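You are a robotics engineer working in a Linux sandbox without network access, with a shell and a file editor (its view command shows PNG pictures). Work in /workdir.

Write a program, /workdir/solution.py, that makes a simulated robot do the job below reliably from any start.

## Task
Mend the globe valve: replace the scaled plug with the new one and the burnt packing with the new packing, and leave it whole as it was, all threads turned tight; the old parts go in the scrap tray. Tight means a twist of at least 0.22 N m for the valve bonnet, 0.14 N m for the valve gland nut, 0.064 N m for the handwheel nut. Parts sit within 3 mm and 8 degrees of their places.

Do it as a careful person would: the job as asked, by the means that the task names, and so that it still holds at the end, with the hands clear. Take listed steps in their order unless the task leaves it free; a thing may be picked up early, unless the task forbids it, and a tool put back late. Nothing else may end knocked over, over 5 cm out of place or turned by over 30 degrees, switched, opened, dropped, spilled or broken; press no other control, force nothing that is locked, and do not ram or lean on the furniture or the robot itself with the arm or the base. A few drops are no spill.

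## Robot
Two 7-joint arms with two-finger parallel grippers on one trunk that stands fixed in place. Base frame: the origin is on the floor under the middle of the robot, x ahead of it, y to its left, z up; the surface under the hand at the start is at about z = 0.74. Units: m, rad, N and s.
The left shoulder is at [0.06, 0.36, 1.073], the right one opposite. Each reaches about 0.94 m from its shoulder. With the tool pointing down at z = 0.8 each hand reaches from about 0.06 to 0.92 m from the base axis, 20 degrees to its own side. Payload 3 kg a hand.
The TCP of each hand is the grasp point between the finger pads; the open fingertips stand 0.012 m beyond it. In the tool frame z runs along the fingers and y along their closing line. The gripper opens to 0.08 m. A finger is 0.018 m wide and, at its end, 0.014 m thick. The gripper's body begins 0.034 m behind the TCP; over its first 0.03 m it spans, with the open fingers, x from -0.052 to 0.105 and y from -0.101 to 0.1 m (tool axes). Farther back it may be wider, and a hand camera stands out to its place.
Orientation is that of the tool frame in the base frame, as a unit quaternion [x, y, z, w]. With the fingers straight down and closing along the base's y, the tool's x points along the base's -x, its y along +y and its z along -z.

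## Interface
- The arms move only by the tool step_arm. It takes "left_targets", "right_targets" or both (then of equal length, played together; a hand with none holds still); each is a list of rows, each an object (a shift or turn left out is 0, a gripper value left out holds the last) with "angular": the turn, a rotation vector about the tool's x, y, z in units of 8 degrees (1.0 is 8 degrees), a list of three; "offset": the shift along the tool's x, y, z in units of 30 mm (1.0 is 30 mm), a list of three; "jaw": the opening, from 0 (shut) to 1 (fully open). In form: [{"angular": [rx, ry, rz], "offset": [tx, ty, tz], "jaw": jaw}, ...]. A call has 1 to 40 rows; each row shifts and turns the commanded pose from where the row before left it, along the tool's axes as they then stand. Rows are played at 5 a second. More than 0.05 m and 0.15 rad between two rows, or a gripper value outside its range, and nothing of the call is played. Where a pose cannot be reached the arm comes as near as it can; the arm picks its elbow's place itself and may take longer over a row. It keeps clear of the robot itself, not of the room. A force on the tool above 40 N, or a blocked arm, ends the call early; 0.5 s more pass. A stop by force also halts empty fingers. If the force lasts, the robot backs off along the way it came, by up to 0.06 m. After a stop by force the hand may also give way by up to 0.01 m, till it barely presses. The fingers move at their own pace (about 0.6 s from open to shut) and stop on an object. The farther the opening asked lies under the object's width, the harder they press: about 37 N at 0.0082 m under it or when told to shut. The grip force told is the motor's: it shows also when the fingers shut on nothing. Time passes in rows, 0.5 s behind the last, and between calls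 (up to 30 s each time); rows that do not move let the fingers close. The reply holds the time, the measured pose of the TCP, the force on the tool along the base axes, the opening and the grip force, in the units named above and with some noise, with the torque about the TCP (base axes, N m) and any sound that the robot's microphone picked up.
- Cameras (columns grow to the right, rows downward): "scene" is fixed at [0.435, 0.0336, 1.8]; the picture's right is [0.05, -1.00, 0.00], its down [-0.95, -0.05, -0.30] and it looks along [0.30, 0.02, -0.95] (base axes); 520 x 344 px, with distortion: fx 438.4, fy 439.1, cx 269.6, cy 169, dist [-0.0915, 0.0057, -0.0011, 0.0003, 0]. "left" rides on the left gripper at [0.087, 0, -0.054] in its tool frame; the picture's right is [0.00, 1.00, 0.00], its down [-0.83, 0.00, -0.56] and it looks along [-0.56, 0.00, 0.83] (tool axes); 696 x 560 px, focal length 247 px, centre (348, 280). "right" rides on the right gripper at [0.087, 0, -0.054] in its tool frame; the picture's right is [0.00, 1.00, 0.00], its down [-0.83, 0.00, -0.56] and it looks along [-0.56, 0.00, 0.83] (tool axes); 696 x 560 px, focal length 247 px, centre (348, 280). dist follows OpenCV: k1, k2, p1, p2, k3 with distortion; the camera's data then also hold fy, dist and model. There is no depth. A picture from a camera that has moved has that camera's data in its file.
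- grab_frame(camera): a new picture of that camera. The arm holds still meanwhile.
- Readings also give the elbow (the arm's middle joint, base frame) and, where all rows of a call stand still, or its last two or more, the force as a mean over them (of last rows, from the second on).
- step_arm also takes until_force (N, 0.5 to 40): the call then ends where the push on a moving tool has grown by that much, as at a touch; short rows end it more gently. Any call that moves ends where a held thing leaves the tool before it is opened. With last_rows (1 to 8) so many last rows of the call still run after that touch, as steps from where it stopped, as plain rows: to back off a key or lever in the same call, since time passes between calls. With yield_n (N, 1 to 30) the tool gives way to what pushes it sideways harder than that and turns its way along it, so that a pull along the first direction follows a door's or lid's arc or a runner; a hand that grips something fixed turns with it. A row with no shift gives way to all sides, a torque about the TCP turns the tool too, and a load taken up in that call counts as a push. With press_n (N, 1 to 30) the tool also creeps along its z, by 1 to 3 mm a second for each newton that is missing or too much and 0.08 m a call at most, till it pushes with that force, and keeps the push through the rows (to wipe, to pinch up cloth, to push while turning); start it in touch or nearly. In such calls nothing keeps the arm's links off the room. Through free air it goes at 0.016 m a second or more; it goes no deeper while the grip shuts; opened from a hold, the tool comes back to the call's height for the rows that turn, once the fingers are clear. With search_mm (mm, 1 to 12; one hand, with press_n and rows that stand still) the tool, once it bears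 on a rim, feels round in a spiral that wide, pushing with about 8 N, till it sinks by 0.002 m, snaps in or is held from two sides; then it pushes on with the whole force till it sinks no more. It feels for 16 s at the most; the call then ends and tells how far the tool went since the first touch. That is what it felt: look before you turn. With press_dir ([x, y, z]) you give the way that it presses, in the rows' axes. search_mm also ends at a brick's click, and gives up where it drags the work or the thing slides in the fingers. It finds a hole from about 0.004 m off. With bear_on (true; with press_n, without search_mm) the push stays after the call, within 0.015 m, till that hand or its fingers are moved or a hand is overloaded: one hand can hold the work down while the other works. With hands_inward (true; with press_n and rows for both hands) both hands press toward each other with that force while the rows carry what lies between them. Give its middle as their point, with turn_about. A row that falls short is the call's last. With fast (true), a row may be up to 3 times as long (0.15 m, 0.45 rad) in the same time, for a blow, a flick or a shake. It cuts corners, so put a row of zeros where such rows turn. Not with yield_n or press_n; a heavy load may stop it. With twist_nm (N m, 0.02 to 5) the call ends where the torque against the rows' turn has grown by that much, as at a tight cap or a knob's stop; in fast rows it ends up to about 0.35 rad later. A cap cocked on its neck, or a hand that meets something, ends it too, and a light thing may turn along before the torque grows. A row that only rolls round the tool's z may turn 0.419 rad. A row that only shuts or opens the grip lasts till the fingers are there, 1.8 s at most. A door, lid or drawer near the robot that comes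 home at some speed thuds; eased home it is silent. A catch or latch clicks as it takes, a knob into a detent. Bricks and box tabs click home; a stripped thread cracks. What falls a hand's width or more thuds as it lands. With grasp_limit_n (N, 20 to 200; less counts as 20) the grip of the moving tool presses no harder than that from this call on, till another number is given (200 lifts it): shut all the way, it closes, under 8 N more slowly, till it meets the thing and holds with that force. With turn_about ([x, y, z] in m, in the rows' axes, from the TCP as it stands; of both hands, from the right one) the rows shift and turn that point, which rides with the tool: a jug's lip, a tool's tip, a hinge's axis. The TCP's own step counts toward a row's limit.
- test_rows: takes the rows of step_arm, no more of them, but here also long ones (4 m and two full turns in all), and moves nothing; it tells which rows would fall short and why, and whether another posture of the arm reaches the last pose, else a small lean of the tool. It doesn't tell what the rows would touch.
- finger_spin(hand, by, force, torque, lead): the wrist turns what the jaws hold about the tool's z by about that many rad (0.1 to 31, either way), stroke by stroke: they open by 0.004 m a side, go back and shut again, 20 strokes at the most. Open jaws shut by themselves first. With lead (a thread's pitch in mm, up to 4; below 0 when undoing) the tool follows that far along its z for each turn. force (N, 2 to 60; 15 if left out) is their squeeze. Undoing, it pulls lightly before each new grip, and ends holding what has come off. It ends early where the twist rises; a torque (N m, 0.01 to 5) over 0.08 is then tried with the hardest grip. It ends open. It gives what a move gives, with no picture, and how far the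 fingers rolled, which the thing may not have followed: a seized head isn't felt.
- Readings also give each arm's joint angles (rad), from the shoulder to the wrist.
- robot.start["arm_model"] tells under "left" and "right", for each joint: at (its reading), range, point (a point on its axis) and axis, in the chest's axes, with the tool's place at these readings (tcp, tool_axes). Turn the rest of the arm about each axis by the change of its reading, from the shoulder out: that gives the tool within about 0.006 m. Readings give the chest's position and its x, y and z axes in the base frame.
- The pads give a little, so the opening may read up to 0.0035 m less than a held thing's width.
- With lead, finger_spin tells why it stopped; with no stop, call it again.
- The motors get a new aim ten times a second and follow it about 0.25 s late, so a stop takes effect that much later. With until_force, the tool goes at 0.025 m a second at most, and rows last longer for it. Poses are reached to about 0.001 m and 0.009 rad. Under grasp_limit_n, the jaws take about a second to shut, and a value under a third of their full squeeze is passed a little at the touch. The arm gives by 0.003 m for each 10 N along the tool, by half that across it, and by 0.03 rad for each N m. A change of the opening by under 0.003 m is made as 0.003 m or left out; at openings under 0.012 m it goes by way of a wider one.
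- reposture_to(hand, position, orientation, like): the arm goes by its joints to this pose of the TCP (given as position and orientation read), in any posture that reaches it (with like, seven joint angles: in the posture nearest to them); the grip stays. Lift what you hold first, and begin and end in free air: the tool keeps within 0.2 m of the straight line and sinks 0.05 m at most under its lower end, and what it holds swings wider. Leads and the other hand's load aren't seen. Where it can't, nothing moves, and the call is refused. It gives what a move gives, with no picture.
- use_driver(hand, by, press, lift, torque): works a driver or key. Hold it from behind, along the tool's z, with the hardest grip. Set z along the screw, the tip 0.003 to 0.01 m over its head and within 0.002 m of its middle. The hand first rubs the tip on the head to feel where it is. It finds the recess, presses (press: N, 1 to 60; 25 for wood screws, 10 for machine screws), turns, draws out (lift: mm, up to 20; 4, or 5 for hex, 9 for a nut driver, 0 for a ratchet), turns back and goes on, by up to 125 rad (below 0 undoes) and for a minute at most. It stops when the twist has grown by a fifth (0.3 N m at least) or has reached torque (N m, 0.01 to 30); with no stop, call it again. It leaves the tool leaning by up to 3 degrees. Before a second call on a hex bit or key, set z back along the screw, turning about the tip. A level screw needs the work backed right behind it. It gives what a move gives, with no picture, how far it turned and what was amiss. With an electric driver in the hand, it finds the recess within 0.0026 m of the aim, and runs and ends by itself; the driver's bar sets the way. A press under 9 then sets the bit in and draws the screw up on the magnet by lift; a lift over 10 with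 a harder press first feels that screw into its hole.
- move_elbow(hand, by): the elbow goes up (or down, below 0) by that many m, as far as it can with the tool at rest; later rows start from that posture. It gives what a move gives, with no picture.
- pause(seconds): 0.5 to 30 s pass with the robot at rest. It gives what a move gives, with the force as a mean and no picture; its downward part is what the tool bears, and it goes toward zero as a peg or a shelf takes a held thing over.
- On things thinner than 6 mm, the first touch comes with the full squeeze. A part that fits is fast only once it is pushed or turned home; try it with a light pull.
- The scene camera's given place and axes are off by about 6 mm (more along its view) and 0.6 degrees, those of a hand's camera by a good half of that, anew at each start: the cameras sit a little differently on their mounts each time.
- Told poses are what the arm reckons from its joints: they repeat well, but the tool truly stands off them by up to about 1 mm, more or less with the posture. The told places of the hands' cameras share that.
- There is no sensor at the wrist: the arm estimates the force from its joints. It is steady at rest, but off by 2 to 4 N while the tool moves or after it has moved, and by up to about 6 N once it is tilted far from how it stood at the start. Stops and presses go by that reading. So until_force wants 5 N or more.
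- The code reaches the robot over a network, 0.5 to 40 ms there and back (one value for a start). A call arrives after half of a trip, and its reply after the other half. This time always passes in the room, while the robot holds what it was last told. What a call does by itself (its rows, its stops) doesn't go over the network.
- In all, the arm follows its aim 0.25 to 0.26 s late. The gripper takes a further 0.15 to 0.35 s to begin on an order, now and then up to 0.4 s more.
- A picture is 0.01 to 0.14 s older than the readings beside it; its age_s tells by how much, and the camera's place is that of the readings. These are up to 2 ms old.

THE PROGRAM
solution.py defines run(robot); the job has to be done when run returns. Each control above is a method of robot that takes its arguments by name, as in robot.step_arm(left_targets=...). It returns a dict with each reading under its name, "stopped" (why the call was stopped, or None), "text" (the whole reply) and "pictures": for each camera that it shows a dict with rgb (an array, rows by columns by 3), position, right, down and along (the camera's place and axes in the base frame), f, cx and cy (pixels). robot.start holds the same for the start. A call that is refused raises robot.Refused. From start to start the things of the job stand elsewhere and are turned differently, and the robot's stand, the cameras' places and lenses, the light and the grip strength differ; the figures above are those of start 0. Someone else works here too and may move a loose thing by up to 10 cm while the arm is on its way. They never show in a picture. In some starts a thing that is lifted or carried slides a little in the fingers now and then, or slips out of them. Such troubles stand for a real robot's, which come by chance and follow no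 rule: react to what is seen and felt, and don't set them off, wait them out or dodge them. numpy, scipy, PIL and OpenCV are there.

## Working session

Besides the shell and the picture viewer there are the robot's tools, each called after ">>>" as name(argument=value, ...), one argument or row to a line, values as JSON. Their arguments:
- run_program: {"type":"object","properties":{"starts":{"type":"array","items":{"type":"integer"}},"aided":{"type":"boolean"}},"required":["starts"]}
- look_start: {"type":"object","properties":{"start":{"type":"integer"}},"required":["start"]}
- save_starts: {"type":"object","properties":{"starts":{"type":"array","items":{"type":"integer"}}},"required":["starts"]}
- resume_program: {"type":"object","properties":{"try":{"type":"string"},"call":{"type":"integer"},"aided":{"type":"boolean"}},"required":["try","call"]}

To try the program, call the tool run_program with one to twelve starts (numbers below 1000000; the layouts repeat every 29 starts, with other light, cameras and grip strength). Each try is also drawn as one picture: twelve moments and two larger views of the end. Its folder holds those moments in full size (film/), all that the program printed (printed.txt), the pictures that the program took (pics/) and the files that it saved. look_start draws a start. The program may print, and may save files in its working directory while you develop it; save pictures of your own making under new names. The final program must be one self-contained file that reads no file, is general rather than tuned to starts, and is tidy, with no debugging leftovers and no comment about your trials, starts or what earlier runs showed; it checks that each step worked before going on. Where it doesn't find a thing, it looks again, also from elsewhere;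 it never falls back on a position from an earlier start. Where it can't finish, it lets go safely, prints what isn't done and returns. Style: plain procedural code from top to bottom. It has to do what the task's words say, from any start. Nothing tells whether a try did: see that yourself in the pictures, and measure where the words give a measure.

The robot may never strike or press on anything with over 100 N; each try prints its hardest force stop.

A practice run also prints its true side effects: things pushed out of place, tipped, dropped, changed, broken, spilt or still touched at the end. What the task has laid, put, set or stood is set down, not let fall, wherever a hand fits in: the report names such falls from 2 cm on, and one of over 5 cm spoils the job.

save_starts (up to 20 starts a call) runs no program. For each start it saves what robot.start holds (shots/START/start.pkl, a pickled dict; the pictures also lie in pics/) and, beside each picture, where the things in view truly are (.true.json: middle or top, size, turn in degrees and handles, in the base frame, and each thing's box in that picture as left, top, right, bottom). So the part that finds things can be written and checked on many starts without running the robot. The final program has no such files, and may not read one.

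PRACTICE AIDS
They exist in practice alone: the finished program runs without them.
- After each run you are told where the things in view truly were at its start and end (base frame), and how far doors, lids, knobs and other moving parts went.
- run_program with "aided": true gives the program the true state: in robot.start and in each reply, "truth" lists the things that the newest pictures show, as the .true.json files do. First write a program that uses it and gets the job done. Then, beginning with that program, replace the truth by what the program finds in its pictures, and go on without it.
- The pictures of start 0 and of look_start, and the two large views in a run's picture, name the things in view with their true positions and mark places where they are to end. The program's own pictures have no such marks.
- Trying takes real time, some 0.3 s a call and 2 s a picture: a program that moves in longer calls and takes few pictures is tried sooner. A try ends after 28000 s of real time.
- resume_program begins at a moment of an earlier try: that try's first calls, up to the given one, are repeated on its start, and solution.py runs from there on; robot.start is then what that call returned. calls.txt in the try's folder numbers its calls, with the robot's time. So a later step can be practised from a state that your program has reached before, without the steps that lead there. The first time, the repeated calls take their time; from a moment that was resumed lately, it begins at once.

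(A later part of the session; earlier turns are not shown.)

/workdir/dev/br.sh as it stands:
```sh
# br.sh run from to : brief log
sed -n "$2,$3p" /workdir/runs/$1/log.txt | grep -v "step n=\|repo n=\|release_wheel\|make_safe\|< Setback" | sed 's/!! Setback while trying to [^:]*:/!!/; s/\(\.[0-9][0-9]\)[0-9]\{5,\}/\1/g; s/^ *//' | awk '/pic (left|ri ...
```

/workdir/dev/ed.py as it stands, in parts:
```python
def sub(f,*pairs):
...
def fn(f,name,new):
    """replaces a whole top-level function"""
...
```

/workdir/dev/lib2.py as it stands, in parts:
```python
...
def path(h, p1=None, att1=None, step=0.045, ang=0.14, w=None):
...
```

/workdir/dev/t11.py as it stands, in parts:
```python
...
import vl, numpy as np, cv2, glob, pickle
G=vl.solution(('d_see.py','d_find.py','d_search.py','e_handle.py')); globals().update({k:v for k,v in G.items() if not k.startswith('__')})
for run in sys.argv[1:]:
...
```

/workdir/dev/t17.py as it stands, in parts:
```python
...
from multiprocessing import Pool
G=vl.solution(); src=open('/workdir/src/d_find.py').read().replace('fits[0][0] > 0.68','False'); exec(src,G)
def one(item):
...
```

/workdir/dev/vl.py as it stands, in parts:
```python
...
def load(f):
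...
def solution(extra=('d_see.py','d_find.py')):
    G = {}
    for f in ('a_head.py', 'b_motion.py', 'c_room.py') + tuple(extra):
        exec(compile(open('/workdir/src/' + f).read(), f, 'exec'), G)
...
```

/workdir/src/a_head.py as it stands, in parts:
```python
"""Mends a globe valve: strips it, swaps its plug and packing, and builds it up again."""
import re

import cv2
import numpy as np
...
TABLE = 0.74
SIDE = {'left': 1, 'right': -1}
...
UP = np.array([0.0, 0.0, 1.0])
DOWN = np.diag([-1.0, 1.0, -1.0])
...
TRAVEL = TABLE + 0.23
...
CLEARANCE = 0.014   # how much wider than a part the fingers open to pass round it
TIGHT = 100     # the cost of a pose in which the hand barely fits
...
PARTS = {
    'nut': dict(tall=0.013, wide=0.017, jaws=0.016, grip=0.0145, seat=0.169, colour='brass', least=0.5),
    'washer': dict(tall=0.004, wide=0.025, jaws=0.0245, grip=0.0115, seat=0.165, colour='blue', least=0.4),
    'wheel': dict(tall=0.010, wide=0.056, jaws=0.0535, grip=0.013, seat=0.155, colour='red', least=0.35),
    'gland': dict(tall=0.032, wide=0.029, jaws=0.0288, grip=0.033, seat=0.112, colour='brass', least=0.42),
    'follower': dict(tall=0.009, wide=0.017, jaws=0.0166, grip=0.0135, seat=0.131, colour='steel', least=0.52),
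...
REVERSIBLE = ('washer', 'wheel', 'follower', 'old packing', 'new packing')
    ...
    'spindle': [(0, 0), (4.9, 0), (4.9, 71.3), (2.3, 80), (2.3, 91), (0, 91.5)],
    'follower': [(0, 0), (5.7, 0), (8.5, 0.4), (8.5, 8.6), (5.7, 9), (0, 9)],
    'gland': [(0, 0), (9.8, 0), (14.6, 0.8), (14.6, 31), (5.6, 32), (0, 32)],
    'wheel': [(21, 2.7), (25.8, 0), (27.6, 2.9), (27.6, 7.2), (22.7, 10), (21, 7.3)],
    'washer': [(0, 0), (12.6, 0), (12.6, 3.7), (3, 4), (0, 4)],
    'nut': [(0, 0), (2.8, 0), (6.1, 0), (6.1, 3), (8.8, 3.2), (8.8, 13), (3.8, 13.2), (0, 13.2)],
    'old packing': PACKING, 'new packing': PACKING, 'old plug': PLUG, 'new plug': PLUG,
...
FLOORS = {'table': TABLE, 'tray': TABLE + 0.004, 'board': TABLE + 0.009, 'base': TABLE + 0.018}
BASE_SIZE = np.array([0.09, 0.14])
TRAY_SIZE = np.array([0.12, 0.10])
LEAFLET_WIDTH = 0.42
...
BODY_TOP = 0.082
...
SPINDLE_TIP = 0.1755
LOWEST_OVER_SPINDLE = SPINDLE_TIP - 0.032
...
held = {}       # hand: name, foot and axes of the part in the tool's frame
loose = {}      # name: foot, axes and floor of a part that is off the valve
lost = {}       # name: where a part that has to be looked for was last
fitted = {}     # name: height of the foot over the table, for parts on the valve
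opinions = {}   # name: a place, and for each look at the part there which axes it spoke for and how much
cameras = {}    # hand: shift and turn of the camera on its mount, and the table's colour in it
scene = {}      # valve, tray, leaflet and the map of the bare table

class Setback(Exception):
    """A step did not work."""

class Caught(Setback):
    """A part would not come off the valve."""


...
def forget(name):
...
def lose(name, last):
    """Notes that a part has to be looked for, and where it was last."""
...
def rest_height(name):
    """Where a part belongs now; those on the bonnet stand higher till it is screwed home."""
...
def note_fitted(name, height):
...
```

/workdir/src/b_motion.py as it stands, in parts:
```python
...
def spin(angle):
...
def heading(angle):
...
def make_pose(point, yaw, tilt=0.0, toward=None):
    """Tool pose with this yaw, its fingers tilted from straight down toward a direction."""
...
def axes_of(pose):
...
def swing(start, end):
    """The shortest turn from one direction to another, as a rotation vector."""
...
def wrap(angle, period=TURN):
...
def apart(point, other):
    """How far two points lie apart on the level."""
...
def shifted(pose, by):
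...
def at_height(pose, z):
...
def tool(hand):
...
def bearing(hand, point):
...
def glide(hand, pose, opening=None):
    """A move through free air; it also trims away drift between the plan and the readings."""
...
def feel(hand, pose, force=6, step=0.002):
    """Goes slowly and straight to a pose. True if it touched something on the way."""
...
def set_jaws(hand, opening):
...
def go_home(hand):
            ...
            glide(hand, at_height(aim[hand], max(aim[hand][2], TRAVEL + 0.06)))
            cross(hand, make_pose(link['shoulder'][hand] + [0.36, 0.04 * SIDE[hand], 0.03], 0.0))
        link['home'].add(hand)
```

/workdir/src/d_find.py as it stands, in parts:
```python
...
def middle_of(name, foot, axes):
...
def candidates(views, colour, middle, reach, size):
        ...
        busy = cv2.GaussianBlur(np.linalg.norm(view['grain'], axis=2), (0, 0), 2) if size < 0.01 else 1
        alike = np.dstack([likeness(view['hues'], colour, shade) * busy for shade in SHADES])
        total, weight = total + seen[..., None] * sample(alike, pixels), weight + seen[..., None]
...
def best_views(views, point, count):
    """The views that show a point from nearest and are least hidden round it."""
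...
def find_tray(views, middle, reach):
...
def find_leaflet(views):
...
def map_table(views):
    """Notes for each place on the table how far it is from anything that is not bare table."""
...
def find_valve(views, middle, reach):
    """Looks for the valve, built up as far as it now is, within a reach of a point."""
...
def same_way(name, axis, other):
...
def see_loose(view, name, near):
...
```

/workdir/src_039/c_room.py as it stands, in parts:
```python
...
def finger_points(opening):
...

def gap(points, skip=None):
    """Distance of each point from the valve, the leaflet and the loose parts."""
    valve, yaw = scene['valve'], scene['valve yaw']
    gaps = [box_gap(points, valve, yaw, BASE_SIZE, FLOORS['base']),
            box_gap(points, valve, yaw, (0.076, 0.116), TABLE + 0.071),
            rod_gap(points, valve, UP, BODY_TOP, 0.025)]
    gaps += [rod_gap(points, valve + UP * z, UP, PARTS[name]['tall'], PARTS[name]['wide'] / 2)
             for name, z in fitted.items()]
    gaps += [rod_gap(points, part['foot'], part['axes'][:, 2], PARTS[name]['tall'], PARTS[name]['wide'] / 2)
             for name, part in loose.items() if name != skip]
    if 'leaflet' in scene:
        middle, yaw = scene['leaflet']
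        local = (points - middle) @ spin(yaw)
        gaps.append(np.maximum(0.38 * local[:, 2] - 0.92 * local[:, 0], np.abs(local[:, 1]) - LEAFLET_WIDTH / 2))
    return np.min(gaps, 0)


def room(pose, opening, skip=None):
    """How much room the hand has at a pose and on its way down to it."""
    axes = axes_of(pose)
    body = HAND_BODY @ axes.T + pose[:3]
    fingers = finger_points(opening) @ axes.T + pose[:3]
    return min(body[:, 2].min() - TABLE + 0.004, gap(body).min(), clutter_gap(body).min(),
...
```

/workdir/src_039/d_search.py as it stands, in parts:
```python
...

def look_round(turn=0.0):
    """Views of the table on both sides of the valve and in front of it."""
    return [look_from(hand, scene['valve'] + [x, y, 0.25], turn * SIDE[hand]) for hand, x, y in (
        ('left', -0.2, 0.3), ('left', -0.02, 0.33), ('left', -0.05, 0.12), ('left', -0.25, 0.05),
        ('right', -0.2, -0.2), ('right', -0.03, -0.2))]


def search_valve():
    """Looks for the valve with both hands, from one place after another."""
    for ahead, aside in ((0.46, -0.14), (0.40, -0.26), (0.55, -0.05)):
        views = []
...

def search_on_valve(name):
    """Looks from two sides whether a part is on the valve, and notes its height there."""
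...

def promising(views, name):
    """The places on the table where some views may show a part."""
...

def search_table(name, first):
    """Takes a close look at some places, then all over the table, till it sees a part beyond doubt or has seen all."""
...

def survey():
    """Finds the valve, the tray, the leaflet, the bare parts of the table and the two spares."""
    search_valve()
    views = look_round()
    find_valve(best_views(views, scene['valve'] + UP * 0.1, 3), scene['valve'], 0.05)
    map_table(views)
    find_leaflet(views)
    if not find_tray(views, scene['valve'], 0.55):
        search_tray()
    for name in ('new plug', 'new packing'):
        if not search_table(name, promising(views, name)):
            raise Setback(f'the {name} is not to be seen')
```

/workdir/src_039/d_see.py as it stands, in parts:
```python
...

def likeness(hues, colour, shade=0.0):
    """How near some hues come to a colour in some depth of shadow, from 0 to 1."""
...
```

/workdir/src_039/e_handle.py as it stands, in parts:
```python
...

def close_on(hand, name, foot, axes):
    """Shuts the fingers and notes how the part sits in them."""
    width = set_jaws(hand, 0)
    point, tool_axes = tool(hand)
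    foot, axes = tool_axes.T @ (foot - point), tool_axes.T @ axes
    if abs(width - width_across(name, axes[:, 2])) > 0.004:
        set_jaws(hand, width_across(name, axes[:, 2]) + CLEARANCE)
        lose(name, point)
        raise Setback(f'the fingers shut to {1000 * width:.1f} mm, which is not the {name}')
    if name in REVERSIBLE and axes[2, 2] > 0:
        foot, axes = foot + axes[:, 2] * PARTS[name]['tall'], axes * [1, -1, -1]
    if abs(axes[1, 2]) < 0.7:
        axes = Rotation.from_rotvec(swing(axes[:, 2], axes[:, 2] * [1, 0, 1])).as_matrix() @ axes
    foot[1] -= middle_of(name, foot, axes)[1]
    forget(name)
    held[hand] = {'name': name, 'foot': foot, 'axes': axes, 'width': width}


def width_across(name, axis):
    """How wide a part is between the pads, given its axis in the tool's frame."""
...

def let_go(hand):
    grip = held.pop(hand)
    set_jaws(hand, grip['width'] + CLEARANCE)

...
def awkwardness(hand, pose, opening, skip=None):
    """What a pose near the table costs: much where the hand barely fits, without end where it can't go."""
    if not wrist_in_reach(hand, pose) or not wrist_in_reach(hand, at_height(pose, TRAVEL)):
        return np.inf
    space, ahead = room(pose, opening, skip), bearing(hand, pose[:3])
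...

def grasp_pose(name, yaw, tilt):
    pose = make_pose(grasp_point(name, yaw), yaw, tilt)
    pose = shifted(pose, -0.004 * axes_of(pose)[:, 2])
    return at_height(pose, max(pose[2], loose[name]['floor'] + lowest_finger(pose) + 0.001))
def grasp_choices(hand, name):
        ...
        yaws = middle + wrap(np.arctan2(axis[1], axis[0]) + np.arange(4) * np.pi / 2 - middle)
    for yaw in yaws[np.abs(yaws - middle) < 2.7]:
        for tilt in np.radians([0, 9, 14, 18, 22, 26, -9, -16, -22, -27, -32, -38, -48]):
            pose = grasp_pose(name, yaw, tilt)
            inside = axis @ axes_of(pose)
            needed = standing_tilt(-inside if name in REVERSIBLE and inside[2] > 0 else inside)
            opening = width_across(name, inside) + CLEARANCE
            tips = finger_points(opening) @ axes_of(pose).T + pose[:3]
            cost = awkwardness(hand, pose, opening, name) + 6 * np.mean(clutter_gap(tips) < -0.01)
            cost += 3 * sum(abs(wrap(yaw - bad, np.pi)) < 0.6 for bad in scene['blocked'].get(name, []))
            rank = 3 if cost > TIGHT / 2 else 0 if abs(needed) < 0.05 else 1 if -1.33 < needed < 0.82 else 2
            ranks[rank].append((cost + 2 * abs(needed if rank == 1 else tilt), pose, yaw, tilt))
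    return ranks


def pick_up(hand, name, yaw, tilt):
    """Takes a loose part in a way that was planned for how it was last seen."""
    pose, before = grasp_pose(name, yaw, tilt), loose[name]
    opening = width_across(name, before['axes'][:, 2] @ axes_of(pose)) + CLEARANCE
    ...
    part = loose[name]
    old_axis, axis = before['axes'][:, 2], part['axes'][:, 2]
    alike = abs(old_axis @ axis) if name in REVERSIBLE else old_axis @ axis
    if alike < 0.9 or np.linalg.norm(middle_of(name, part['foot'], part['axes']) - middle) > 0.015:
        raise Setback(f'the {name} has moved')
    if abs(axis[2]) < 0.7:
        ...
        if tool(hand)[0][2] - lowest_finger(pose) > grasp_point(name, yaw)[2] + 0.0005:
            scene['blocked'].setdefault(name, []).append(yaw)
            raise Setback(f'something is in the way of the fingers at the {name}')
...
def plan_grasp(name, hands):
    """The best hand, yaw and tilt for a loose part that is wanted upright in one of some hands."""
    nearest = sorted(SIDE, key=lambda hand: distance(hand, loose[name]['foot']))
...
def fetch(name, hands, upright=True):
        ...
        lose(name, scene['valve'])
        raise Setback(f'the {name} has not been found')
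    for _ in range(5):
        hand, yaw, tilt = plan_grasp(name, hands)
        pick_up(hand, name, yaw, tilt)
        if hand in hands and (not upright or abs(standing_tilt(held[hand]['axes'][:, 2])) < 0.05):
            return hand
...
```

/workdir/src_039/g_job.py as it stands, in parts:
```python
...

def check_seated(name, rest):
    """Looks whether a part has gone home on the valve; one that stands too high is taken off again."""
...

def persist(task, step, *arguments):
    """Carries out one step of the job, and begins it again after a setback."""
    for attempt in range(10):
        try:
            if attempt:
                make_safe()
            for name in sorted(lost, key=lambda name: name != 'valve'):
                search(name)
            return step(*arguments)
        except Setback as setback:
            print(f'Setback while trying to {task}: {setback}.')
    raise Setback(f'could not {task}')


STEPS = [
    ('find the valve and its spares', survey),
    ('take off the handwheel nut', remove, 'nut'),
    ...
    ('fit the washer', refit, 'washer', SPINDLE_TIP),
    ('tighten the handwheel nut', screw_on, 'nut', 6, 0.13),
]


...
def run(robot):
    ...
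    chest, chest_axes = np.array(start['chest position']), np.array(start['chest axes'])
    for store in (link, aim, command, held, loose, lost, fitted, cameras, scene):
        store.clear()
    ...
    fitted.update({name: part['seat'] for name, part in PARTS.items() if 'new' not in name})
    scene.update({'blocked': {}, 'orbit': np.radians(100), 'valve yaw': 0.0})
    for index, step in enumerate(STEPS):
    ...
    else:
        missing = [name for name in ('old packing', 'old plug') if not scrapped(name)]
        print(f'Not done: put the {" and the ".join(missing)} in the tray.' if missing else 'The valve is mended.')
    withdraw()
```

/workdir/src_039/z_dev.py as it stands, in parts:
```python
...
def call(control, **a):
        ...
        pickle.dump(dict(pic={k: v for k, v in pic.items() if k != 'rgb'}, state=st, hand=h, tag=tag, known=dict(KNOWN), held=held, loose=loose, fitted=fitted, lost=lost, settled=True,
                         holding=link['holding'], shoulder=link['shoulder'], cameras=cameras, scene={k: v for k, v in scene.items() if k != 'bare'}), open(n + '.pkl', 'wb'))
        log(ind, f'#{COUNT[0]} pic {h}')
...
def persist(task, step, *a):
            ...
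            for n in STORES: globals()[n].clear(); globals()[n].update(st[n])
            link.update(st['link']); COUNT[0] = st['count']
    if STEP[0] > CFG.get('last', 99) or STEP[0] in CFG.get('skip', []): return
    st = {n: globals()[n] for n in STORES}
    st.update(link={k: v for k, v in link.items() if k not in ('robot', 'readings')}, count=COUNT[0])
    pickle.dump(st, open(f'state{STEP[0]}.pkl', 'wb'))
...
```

```bash
cd /workdir; sh dev/br.sh 038_start26 370 500 150 | head -60; python dev/at.py 60 "old plug" 038_start34:344,348; cp pics/m.png /tmp/1.png; n=$(sed -n 375,440p runs/038_start26/log.txt | grep -o "#[0-9]* pic" | tr -d '#pic ' | head -3 | paste -sd,); python dev/at.py 130 bonnet 038_start26:$n; cp pics/m.png /tmp/2.png; n=$(sed -n 204,300p runs/038_start30/log.txt | grep -o "#[0-9]* pic" | tr -d '#pic ' | tail -1); python dev/at.py 130 gland 038_start30:$n; python -c "
import cv2,numpy as np
cv2.imwrite('pics/m.png',np.hstack([cv2.imread(f) for f in('/tmp/1.png','/tmp/2.png','pics/m.png')]))"
```

```text
@V 0.59 [ 0.6346 -0.0701] [-0.4 -0.1]
> draw_off right t=515
@DROP spindle
| stopped in row 3 (right hand): touch
!! the spindle slipped in the fingers.
> search spindle t=522
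> search_on_valve spindle t=522
#387 @V 0.57 [ 0.6346 -0.0701] [-0.4 -0.1]
@H spindle 0.5 None 0.5
> lift_off right spindle t=525
#391 @V 0.55 [ 0.6339 -0.07  ] [-1.1 -0. ]
> draw_off right t=533
| stopped in row 4 (right hand): touch
> search_on_valve spindle t=538
#402 @V 0.61 [ 0.6339 -0.07  ] [-1.1 -0. ]
@H spindle 1.0 None 1.0
> unscrew_bonnet t=541
#406 @V 0.6 [ 0.634  -0.0701] [-1.  -0.1]
> unscrew right bonnet -1.07 0.64 t=549
| stopped in row 7 (right hand): the held thing left the tool; the commanded pose is now the measured one
!! the right arm did not get through: stopped in row 7 (right hand): the held thing left the tool; the commanded pose is now the measured one.
> lift_off right spindle t=566
#429 @Y 0.56 14 14.0
!! the valve is not where it was.
> lift_off right spindle t=575
#434 @V 0.58 [ 0.6546 -0.0599] [-0.4  0.1]
> draw_off right t=582
| stopped in row 4 (right hand): touch
> search_on_valve spindle t=586
#445 @V 0.58 [ 0.6546 -0.0599] [-0.4  0.1]
@H spindle 0.5 None 0.5
> unscrew_bonnet t=589
#449 @V 0.57 [ 0.6544 -0.0599] [-0.6  0.1]
> unscrew right bonnet -0.87 0.64 t=598
| stopped in row 4 (right hand): touch
!! the spindle is caught on the valve.
> lift_off right spindle t=610
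#470 @V 0.61 [ 0.6548 -0.0601] [-0.2 -0.1]
```

View /workdir/pics/m.png

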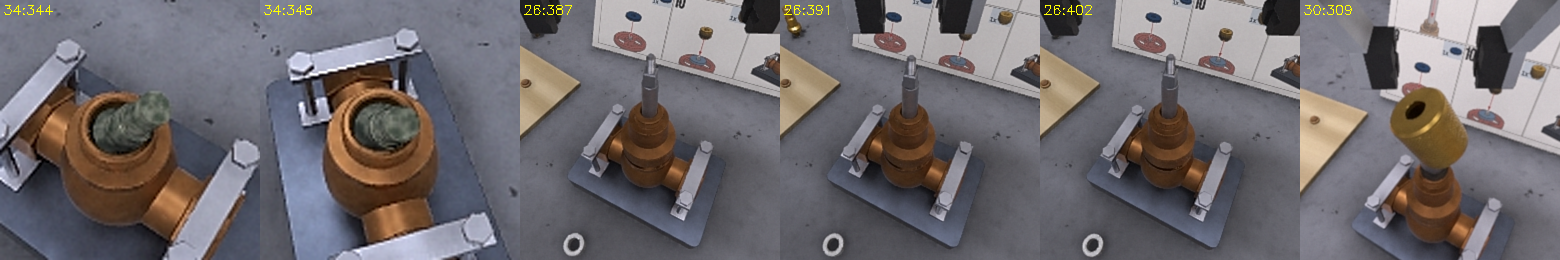

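```bash
cd /workdir; python - <<'E'
import sys; sys.path.insert(0,'dev')
from ed import sub, fn
sub('a_head.py',
 ("'nut': [(0, 0), (2.8, 0), (6.1, 0), (6.1, 3), (8.8, 3.2), (8.8, 13), (3.8, 13.2), (0, 13.2)]","'nut': [(0, 0), (2.8, 0), (6.4, 0), (6.4, 3), (8.8, 3.1), (8.8, 12.7), (3.2, 13.2), (0, 13.2)]"),
 ("[(0, 0), (9.8, 0), (14.6, 0.8), (14.6, 31), (5.6, 32), (0, 32)]","[(0, 0), (10.5, 0), (14.7, 0.2), (14.7, 31), (5.6, 32), (0, 32)]"),
 ("[(0, 0), (5.7, 0), (8.5, 0.4), (8.5, 8.6), (5.7, 9), (0, 9)]","[(0, 0), (5.9, 0), (8.5, 0.4), (8.5, 8.6), (5.9, 9), (0, 9)]"),
 ("scene = {}      # valve, tray, leaflet and the map of the bare table","scene = {}      # valve, tray, leaflet, the map of the bare table and the first views of it"))
sub('b_motion.py',("[0.36, 0.04 * SIDE[hand], 0.03]","[0.33, 0.15 * SIDE[hand], 0.03]"))
fn('c_room.py','gap','''
def gap(points, skip=None):
    """Distance of each point from the valve, the tray's walls, the leaflet and the loose parts."""
    valve, yaw = scene['valve'], scene['valve yaw']
    gaps = [box_gap(points, valve, yaw, BASE_SIZE, FLOORS['base']),
            box_gap(points, valve, yaw, (0.04, 0.106), TABLE + 0.066),
            rod_gap(points, valve, UP, BODY_TOP, 0.025)]
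    gaps += [box_gap(points, valve + side * heading(yaw + np.pi / 2), yaw, (0.068, 0.016), TABLE + 0.072)
             for side in (-0.044, 0.044)]
    gaps += [rod_gap(points, valve + UP * z, UP, PARTS[name]['tall'], PARTS[name]['wide'] / 2)
             for name, z in fitted.items()]
    gaps += [rod_gap(points, part['foot'], part['axes'][:, 2], PARTS[name]['tall'], PARTS[name]['wide'] / 2)
             for name, part in loose.items() if name != skip]
    if 'tray' in scene:
        gaps.append(np.maximum(box_gap(points, *scene['tray'], TRAY_SIZE + 0.002, TABLE + 0.022),
                               -box_gap(points, *scene['tray'], TRAY_SIZE - 0.01, np.inf)))
    if 'leaflet' in scene:
        middle, yaw = scene['leaflet']
        local = (points - middle) @ spin(yaw)
        gaps.append(np.maximum(0.38 * local[:, 2] - 0.92 * local[:, 0], np.abs(local[:, 1]) - LEAFLET_WIDTH / 2))
    return np.min(gaps, 0)
''')
sub('d_see.py',("def likeness(hues",'''def novelty(hues, first):
    """How surely each pixel differs from an earlier view from the same place, from 0 to 1."""
    square = np.ones((3, 3))
    beyond = np.maximum(hues - cv2.dilate(first, square), cv2.erode(first, square) - hues).clip(0)
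    change = cv2.GaussianBlur(np.linalg.norm(beyond / np.float32([0.1, 0.06, 0.08]), axis=2), (0, 0), 1.5)
    return cv2.dilate(1 - np.exp(-change ** 2), np.ones((5, 5)))


def likeness(hues'''))
sub('d_find.py',("likeness(view['hues'], colour, shade) * busy for","likeness(view['hues'], colour, shade) * busy * view.get('new', 1) for"))
s=open('src/d_search.py').read()
fn('d_search.py','look_round','''
def look_round(turn=0.0):
    """Views of the table on both sides of the valve and in front of it; those seen before tell what is new."""
    views = [look_from(hand, scene['lookout'] + [x, y, 0], turn * SIDE[hand]) for hand, x, y in (
        ('left', -0.2, 0.3), ('left', -0.02, 0.33), ('left', -0.05, 0.12), ('left', -0.25, 0.05),
        ('right', -0.2, -0.2), ('right', -0.03, -0.2))]
    for view, first in zip(views, [] if turn else scene.get('first views', [])):
        view['new'] = novelty(view['hues'], first)
    return views
''')
sub('d_search.py',("def search_on_valve(name):","def seen_on_valve(name):"),
("def promising(views, name):",'''def felt_on_valve(name):
    """Pinches its way down the valve's axis for a part. One that hangs or leans there is set down on the table."""
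    hand, size, spindle = valve_hands()[0], PARTS[name], 'spindle' in fitted
    lowest = max(rest_height(name) + size['grip'], LOWEST_OVER_SPINDLE if spindle else 0.0)
    yaw, highest = bearing(hand, scene['valve']), max(valve_top() + min(size['tall'], 0.03), lowest)
    over_valve(hand, SPINDLE_TIP + 0.05, yaw, 0.08)
    for height in np.arange(lowest, highest + 0.013, 0.013)[::-1]:
        touched = feel(hand, make_pose(on_axis(height), yaw), force=8, step=0.005)
        width = set_jaws(hand, 0)
        if width < (0.0125 if spindle else 0.003):
            set_jaws(hand, 0.08)
            if touched:
                break
        elif spindle and height == lowest and not touched:
            set_jaws(hand, clearing(name))
            note_fitted(name, rest_height(name))
            return True
        else:
            forget(name)
            held[hand] = {'name': name, 'foot': UP * size['grip'], 'axes': DOWN, 'width': width}
            draw_off(hand)
            set_down(hand, free_spot([hand]))
            return True
    return False


def promising(views, name):'''))
fn('d_search.py','search_table','''
def search_table(name, places):
    """Takes a close look at some places, till it sees a part beyond doubt. The best score."""
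    best, sighting = 0.0, None
    for place in places:
        score = see_loose(look_at(place), name, place)
        if score > best:
            best, sighting = score, loose[name]
        if best > PARTS[name]['least'] + 0.15:
            break
    if sighting:
        loose[name] = sighting
    return best
''')
fn('d_search.py','search','''
def search_part(name, last):
    """Looks for a part round where it was last and on the valve, then all over the table."""
    doubtful = last if apart(last, scene['valve']) > 0.07 else None
    if doubtful is not None and search_table(name, [last]) > PARTS[name]['least'] + 0.15:
        return True
    glimpses = [middle_of(name, loose[name]['foot'], loose[name]['axes'])] if name in loose else []
    lose(name, last)
    if (name != 'follower' and seen_on_valve(name)) or felt_on_valve(name):
        return True
    return any(search_table(name, promising(look_round(turn), name) or glimpses) for turn in (0.0, 0.4))


def search(name):
    if name == 'valve':
        search_valve()
    elif name == 'tray':
        search_tray()
    elif not search_part(name, lost[name]):
        print(f'The {name} is nowhere to be seen.')
        del lost[name]
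''')
E
grep -n "search_on_valve" src/*.py
```

```text
src/g_job.py:15:        if name == 'spindle' and search_on_valve(name):
src/g_job.py:61:    if not search_on_valve(name):
src/z_dev.py:52:for _n in 'survey hold_wheel release_wheel unscrew unscrew_bonnet unscrew_from_above lift_off draw_off set_down fetch pick_up lower_onto screw_down tighten square_spindle search search_table search_on_valve make_safe'.split():
```

```bash
cd /workdir; python - <<'E'
import sys; sys.path.insert(0,'dev')
from ed import sub, fn
fn('d_search.py','search_table','''
def inspect(name, places):
    """Takes a close look at some places. True if one shows a part beyond doubt; else the best sighting is noted."""
    best, sighting = 0.0, None
    for place in places:
        score = see_loose(look_at(place), name, place)
        if score > PARTS[name]['least'] + 0.15:
            return True
        if score > best:
            best, sighting = score, loose[name]
    if sighting:
        loose[name] = sighting
    return False


def search_table(name):
    """Looks all over the table for a part, and once more at a doubtful sighting."""
    doubtful = [middle_of(name, loose[name]['foot'], loose[name]['axes'])] if name in loose else []
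    forget(name)
    for turn in (0.0, 0.4):
        inspect(name, promising(look_round(turn), name) + doubtful)
        if name in loose:
            return
    print(f'The {name} is nowhere to be seen.')
''')
fn('d_search.py','search_part',None)
fn('d_search.py','search','''
def search(name):
    """Looks for something that is lost; for a part, round where it was last, on the valve and all over the table."""
    if name in ('valve', 'tray'):
        return search_valve() if name == 'valve' else search_tray()
    last = lost[name]
    if apart(last, scene['valve']) > 0.07 and inspect(name, [last]):
        return
    lost[name] = last
    if not (name != 'follower' and seen_on_valve(name)) and not felt_on_valve(name):
        search_table(name)
''')
fn('d_search.py','survey','''
def survey():
    """Finds the valve, the tray, the leaflet, the bare parts of the table and the two spares."""
    search_valve()
    scene['lookout'] = scene['valve'] + UP * 0.25
    views = look_round()
    find_valve(best_views(views, scene['valve'] + UP * 0.1, 3), scene['valve'], 0.05)
    map_table(views)
    find_leaflet(views)
    if not find_tray(views, scene['valve'], 0.55):
        search_tray()
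    for name in ('new plug', 'new packing'):
        if not inspect(name, promising(views, name)):
            search_table(name)
        if name not in loose:
            raise Setback(f'the {name} is not to be seen')
    scene['first views'] = [view['hues'] for view in views]
''')
sub('g_job.py',("name == 'spindle' and search_on_valve(name)","name == 'spindle' and seen_on_valve(name)"),
("    if not search_on_valve(name):\n","    if not (seen_on_valve(name) or felt_on_valve(name)) or name not in fitted:\n"),
("lost, fitted, cameras, scene):","lost, fitted, opinions, cameras, scene):"),
("def check_seated(",'''def gather_scrap():
    """Makes sure that the old parts are in the tray."""
    for name, end in (('old packing', 1), ('old plug', -1)):
        if name not in loose:
            search_table(name)
        if name not in loose:
            raise Missing(f'the {name} has not been found')
        if not scrapped(name):
            scrap(name, end)


def check_seated('''),
("    ('tighten the handwheel nut', screw_on, 'nut', 6, 0.13),\n","    ('tighten the handwheel nut', screw_on, 'nut', 6, 0.13),\n    ('have both old parts in the tray', gather_scrap),\n"),
('''        missing = [name for name in ('old packing', 'old plug') if not scrapped(name)]
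        print(f'Not done: put the {" and the ".join(missing)} in the tray.' if missing else 'The valve is mended.')
''',"        print('The valve is mended.')\n"))
fn('g_job.py','persist','''
def persist(task, step, *arguments):
    """Carries out one step of the job, and begins it again after a setback."""
    setbacks = []
    while len(setbacks) < 12 and sum(isinstance(setback, Missing) for setback in setbacks) < 3:
        try:
            if setbacks:
                make_safe()
            for name in sorted(lost, key=lambda name: name != 'valve'):
                search(name)
            return step(*arguments)
        except Setback as setback:
            print(f'Setback while trying to {task}: {setback}.')
            setbacks.append(setback)
    raise Setback(f'could not {task}')
''')
sub('a_head.py',('class Caught(Setback):','''class Missing(Setback):
    """A search has not found a part."""


class Caught(Setback):'''))
sub('e_handle.py',("raise Setback(f'the {name} has not been found')","raise Missing(f'the {name} has not been found')"))
sub('z_dev.py',("search_on_valve","inspect seen_on_valve felt_on_valve"),("if k != 'bare'}","if k not in ('bare', 'first views')}"),
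 ("st = {n: globals()[n] for n in STORES}","st = {n: globals()[n] for n in STORES}\n    if STEP[0] > 2: st['scene'] = {k: v for k, v in scene.items() if k != 'first views'}"),
 ("link.update(st['link']); COUNT[0] = st['count']","link.update(st['link']); COUNT[0] = st['count']\n            scene['first views'] = pickle.load(open(f'/workdir/runs/{res}/state2.pkl', 'rb'))['scene']['first views']"))
E
grep -n "lost" src/*.py | grep -v z_dev
```

```text
src/a_head.py:89:lost = {}       # name: where a part that has to be looked for was last
src/a_head.py:118:    lost.pop(name, None)
src/a_head.py:126:    lost[name] = np.array([*last[:2], TABLE])
src/d_find.py:110:    """The best match and shift of the valve as it is built up now, or with a lost part still on it; and the outline."""
src/d_find.py:112:    for extra in [{}] + [standing(name, rest_height(name)) for name in lost if name in PARTS]:
src/d_find.py:142:    """Returns a view of the valve, and finds its axis afresh unless a lost part may be hiding it."""
src/d_find.py:147:            lost['valve'] = foot
src/d_find.py:149:    if all('plug' in name for name in lost.keys() & PARTS.keys()):
src/d_search.py:41:            lost.pop('valve', None)
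src/d_search.py:49:            lost.pop('tray', None)
src/d_search.py:124:    """Looks for something that is lost; for a part, round where it was last, on the valve and all over the table."""
src/d_search.py:127:    last = lost[name]
src/d_search.py:130:    lost[name] = last
src/g_job.py:46:        lost['tray'] = middle
src/g_job.py:121:            for name in sorted(lost, key=lambda name: name != 'valve'):
src/g_job.py:169:    for store in (link, aim, command, held, loose, lost, fitted, opinions, cameras, scene):
```

```bash
cd /workdir; python - <<'E'
import sys; sys.path.insert(0,'dev')
from ed import sub, fn
fn('e_handle.py','close_on','''
def close_on(hand, name, foot, axes):
    """Shuts the fingers and notes how the part sits in them; the pads square it up as they close."""
    width, size, lying = set_jaws(hand, 0), PARTS[name], abs(axes[2, 2]) < 0.7
    point, tool_axes = tool(hand)
    middle, axes = tool_axes.T @ (middle_of(name, foot, axes) - point), tool_axes.T @ axes
    by_ends = abs(axes[1, 2]) > 0.7
    if lying and size['tall'] < 0.02:
        by_ends = abs(width - size['tall']) < abs(width - size['jaws'])
    if abs(width - size['tall' if by_ends else 'jaws']) > 0.004:
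        set_jaws(hand, max(width + CLEARANCE, clearing(name)))
        lose(name, point)
        raise Setback(f'the fingers shut to {1000 * width:.1f} mm, which is not the {name}')
    if name in REVERSIBLE and axes[2, 2] > 0:
        axes = axes * [1, -1, -1]
    axes = Rotation.from_rotvec(swing(axes[:, 2], axes[:, 2] * ([0, 1, 0] if by_ends else [1, 0, 1]))).as_matrix() @ axes
    forget(name)
    held[hand] = {'name': name, 'foot': middle * [1, 0, 1] - axes[:, 2] * size['tall'] / 2, 'axes': axes, 'width': width}
''')
sub('e_handle.py',
("""    if not wrist_in_reach(hand, pose) or not wrist_in_reach(hand, at_height(pose, TRAVEL)):
""","""    if SIDE[hand] * pose[1] < -0.27 or not all(wrist_in_reach(hand, at_height(pose, z)) for z in (pose[2], TRAVEL)):
"""),
("""def grasp_pose(name, yaw, tilt):
    pose = make_pose(grasp_point(name, yaw), yaw, tilt)
""","""def grasp_pose(name, yaw, tilt, ahead):
    pose = make_pose(grasp_point(name, yaw) + ahead * heading(yaw), yaw, tilt)
"""),
("""    for yaw in yaws[np.abs(yaws - middle) < 2.7]:
        for tilt in np.radians([0, 9, 14, 18, 22, 26, -9, -16, -22, -27, -32, -38, -48]):
            pose = grasp_pose(name, yaw, tilt)
            inside = axis @ axes_of(pose)
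            needed = standing_tilt(-inside if name in REVERSIBLE and inside[2] > 0 else inside)
            opening = width_across(name, inside) + CLEARANCE
            tips = finger_points(opening) @ axes_of(pose).T + pose[:3]
            cost = awkwardness(hand, pose, opening, name) + 6 * np.mean(clutter_gap(tips) < -0.01)
            cost += 3 * sum(abs(wrap(yaw - bad, np.pi)) < 0.6 for bad in scene['blocked'].get(name, []))
            rank = 3 if cost > TIGHT / 2 else 0 if abs(needed) < 0.05 else 1 if -1.33 < needed < 0.82 else 2
            ranks[rank].append((cost + 2 * abs(needed if rank == 1 else tilt), pose, yaw, tilt))
    return ranks
""","""    blocked = [bad for bad in scene['blocked'] if apart(bad, part['foot']) < 0.04]
    hemmed = blocked or gap(middle_of(name, part['foot'], part['axes'])[None], name)[0] < 0.02
    tilts = np.radians([0, 9, 14, 18, 22, 26, 35, 45, -9, -16, -22, -27, -32, -38, -48])
    for yaw, tilt, ahead in product(yaws[np.abs(yaws - middle) < 2.7], tilts, (0, -0.005, 0.005) if hemmed else (0,)):
        pose = grasp_pose(name, yaw, tilt, ahead)
        inside = axis @ axes_of(pose)
        needed = standing_tilt(-inside if name in REVERSIBLE and inside[2] > 0 else inside)
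        opening = width_across(name, inside) + CLEARANCE
        tips = finger_points(opening) @ axes_of(pose).T + pose[:3]
        cost = awkwardness(hand, pose, opening, name) + 6 * np.mean(clutter_gap(tips) < -0.01) + 100 * abs(ahead)
        cost += sum(TIGHT if apart(bad, pose) < 0.003 else 1 for bad in blocked if abs(wrap(yaw - bad[3], np.pi)) < 0.6)
        rank = 3 if cost > TIGHT / 2 else 0 if abs(needed) < 0.05 else 1 if -1.33 < needed < 0.82 else 2
        ranks[rank].append((cost + 2 * abs(needed if rank == 1 else tilt), pose, yaw, tilt, ahead))
    return ranks
"""),
("def pick_up(hand, name, yaw, tilt):","def pick_up(hand, name, yaw, tilt, ahead):"),
("pose, before = grasp_pose(name, yaw, tilt), loose[name]","pose, before = grasp_pose(name, yaw, tilt, ahead), loose[name]"),
("""    old_axis, axis = before['axes'][:, 2], part['axes'][:, 2]
    alike = abs(old_axis @ axis) if name in REVERSIBLE else old_axis @ axis
    if alike < 0.9 or np.linalg.norm(middle_of(name, part['foot'], part['axes']) - middle) > 0.015:
""","""    axis, moved = part['axes'][:, 2], np.linalg.norm(middle_of(name, part['foot'], part['axes']) - middle)
    if moved > 0.015 or not same_way(name, axis, before['axes'][:, 2]):
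"""),
("""    pose = grasp_pose(name, yaw, tilt)
    glide(hand, shifted(pose, UP * 0.02))
""","""    pose = grasp_pose(name, yaw, tilt, ahead)
    glide(hand, shifted(pose, UP * 0.025))
"""),
("scene['blocked'].setdefault(name, []).append(yaw)","scene['blocked'].append(pose)"),
("""    let_go(hand)
    lose(name, spot)
""","""    opinions[name] = spot, [[(axes_of(pose) @ held[hand]['axes'][:, 2], 0.07)]]
    let_go(hand)
    lose(name, spot)
"""),
('"""The best hand, yaw and tilt for','"""The best hand and way to take'),
("""        hand, yaw, tilt = plan_grasp(name, hands)
        pick_up(hand, name, yaw, tilt)
""","""        hand, *way = plan_grasp(name, hands)
        pick_up(hand, name, *way)
"""))
sub('g_job.py',("'blocked': {}","'blocked': []"))
sub('a_head.py',("import re\n","import re\nfrom itertools import product\n"))
E
echo '{"extra":"drop.py","p":0.5,"most":1}' > dev/cfg.json; sh dev/build.sh dev
```

```text
unused {'time', 'os'}
lines 1809 long [1166, 1168]
```

```bash
cd /workdir; python - <<'E'
import sys; sys.path.insert(0,'dev')
from ed import sub, fn
sub('e_handle.py',("""    axes = Rotation.from_rotvec(swing(axes[:, 2], axes[:, 2] * ([0, 1, 0] if by_ends else [1, 0, 1]))).as_matrix() @ axes
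    forget(name)
    held[hand] = {'name': name, 'foot': middle * [1, 0, 1] - axes[:, 2] * size['tall'] / 2, 'axes': axes, 'width': width}
""","""    squared = axes[:, 2] * ([0, 1, 0] if by_ends else [1, 0, 1])
    axes = Rotation.from_rotvec(swing(axes[:, 2], squared)).as_matrix() @ axes
    forget(name)
    held[hand] = dict(name=name, foot=middle * [1, 0, 1] - axes[:, 2] * size['tall'] / 2, axes=axes, width=width)
"""))
sub('d_search.py',("{'name': name, 'foot': UP * size['grip'], 'axes': DOWN, 'width': width}","dict(name=name, foot=UP * size['grip'], axes=DOWN, width=width)"))
E
sh dev/build.sh dev; df -h /workdir | tail -1; du -sh runs
```

```text
unused {'time', 'os'}
lines 1810 long []
/dev/vda        252G  7.8G   74G  10% /
6.2G	runs
```

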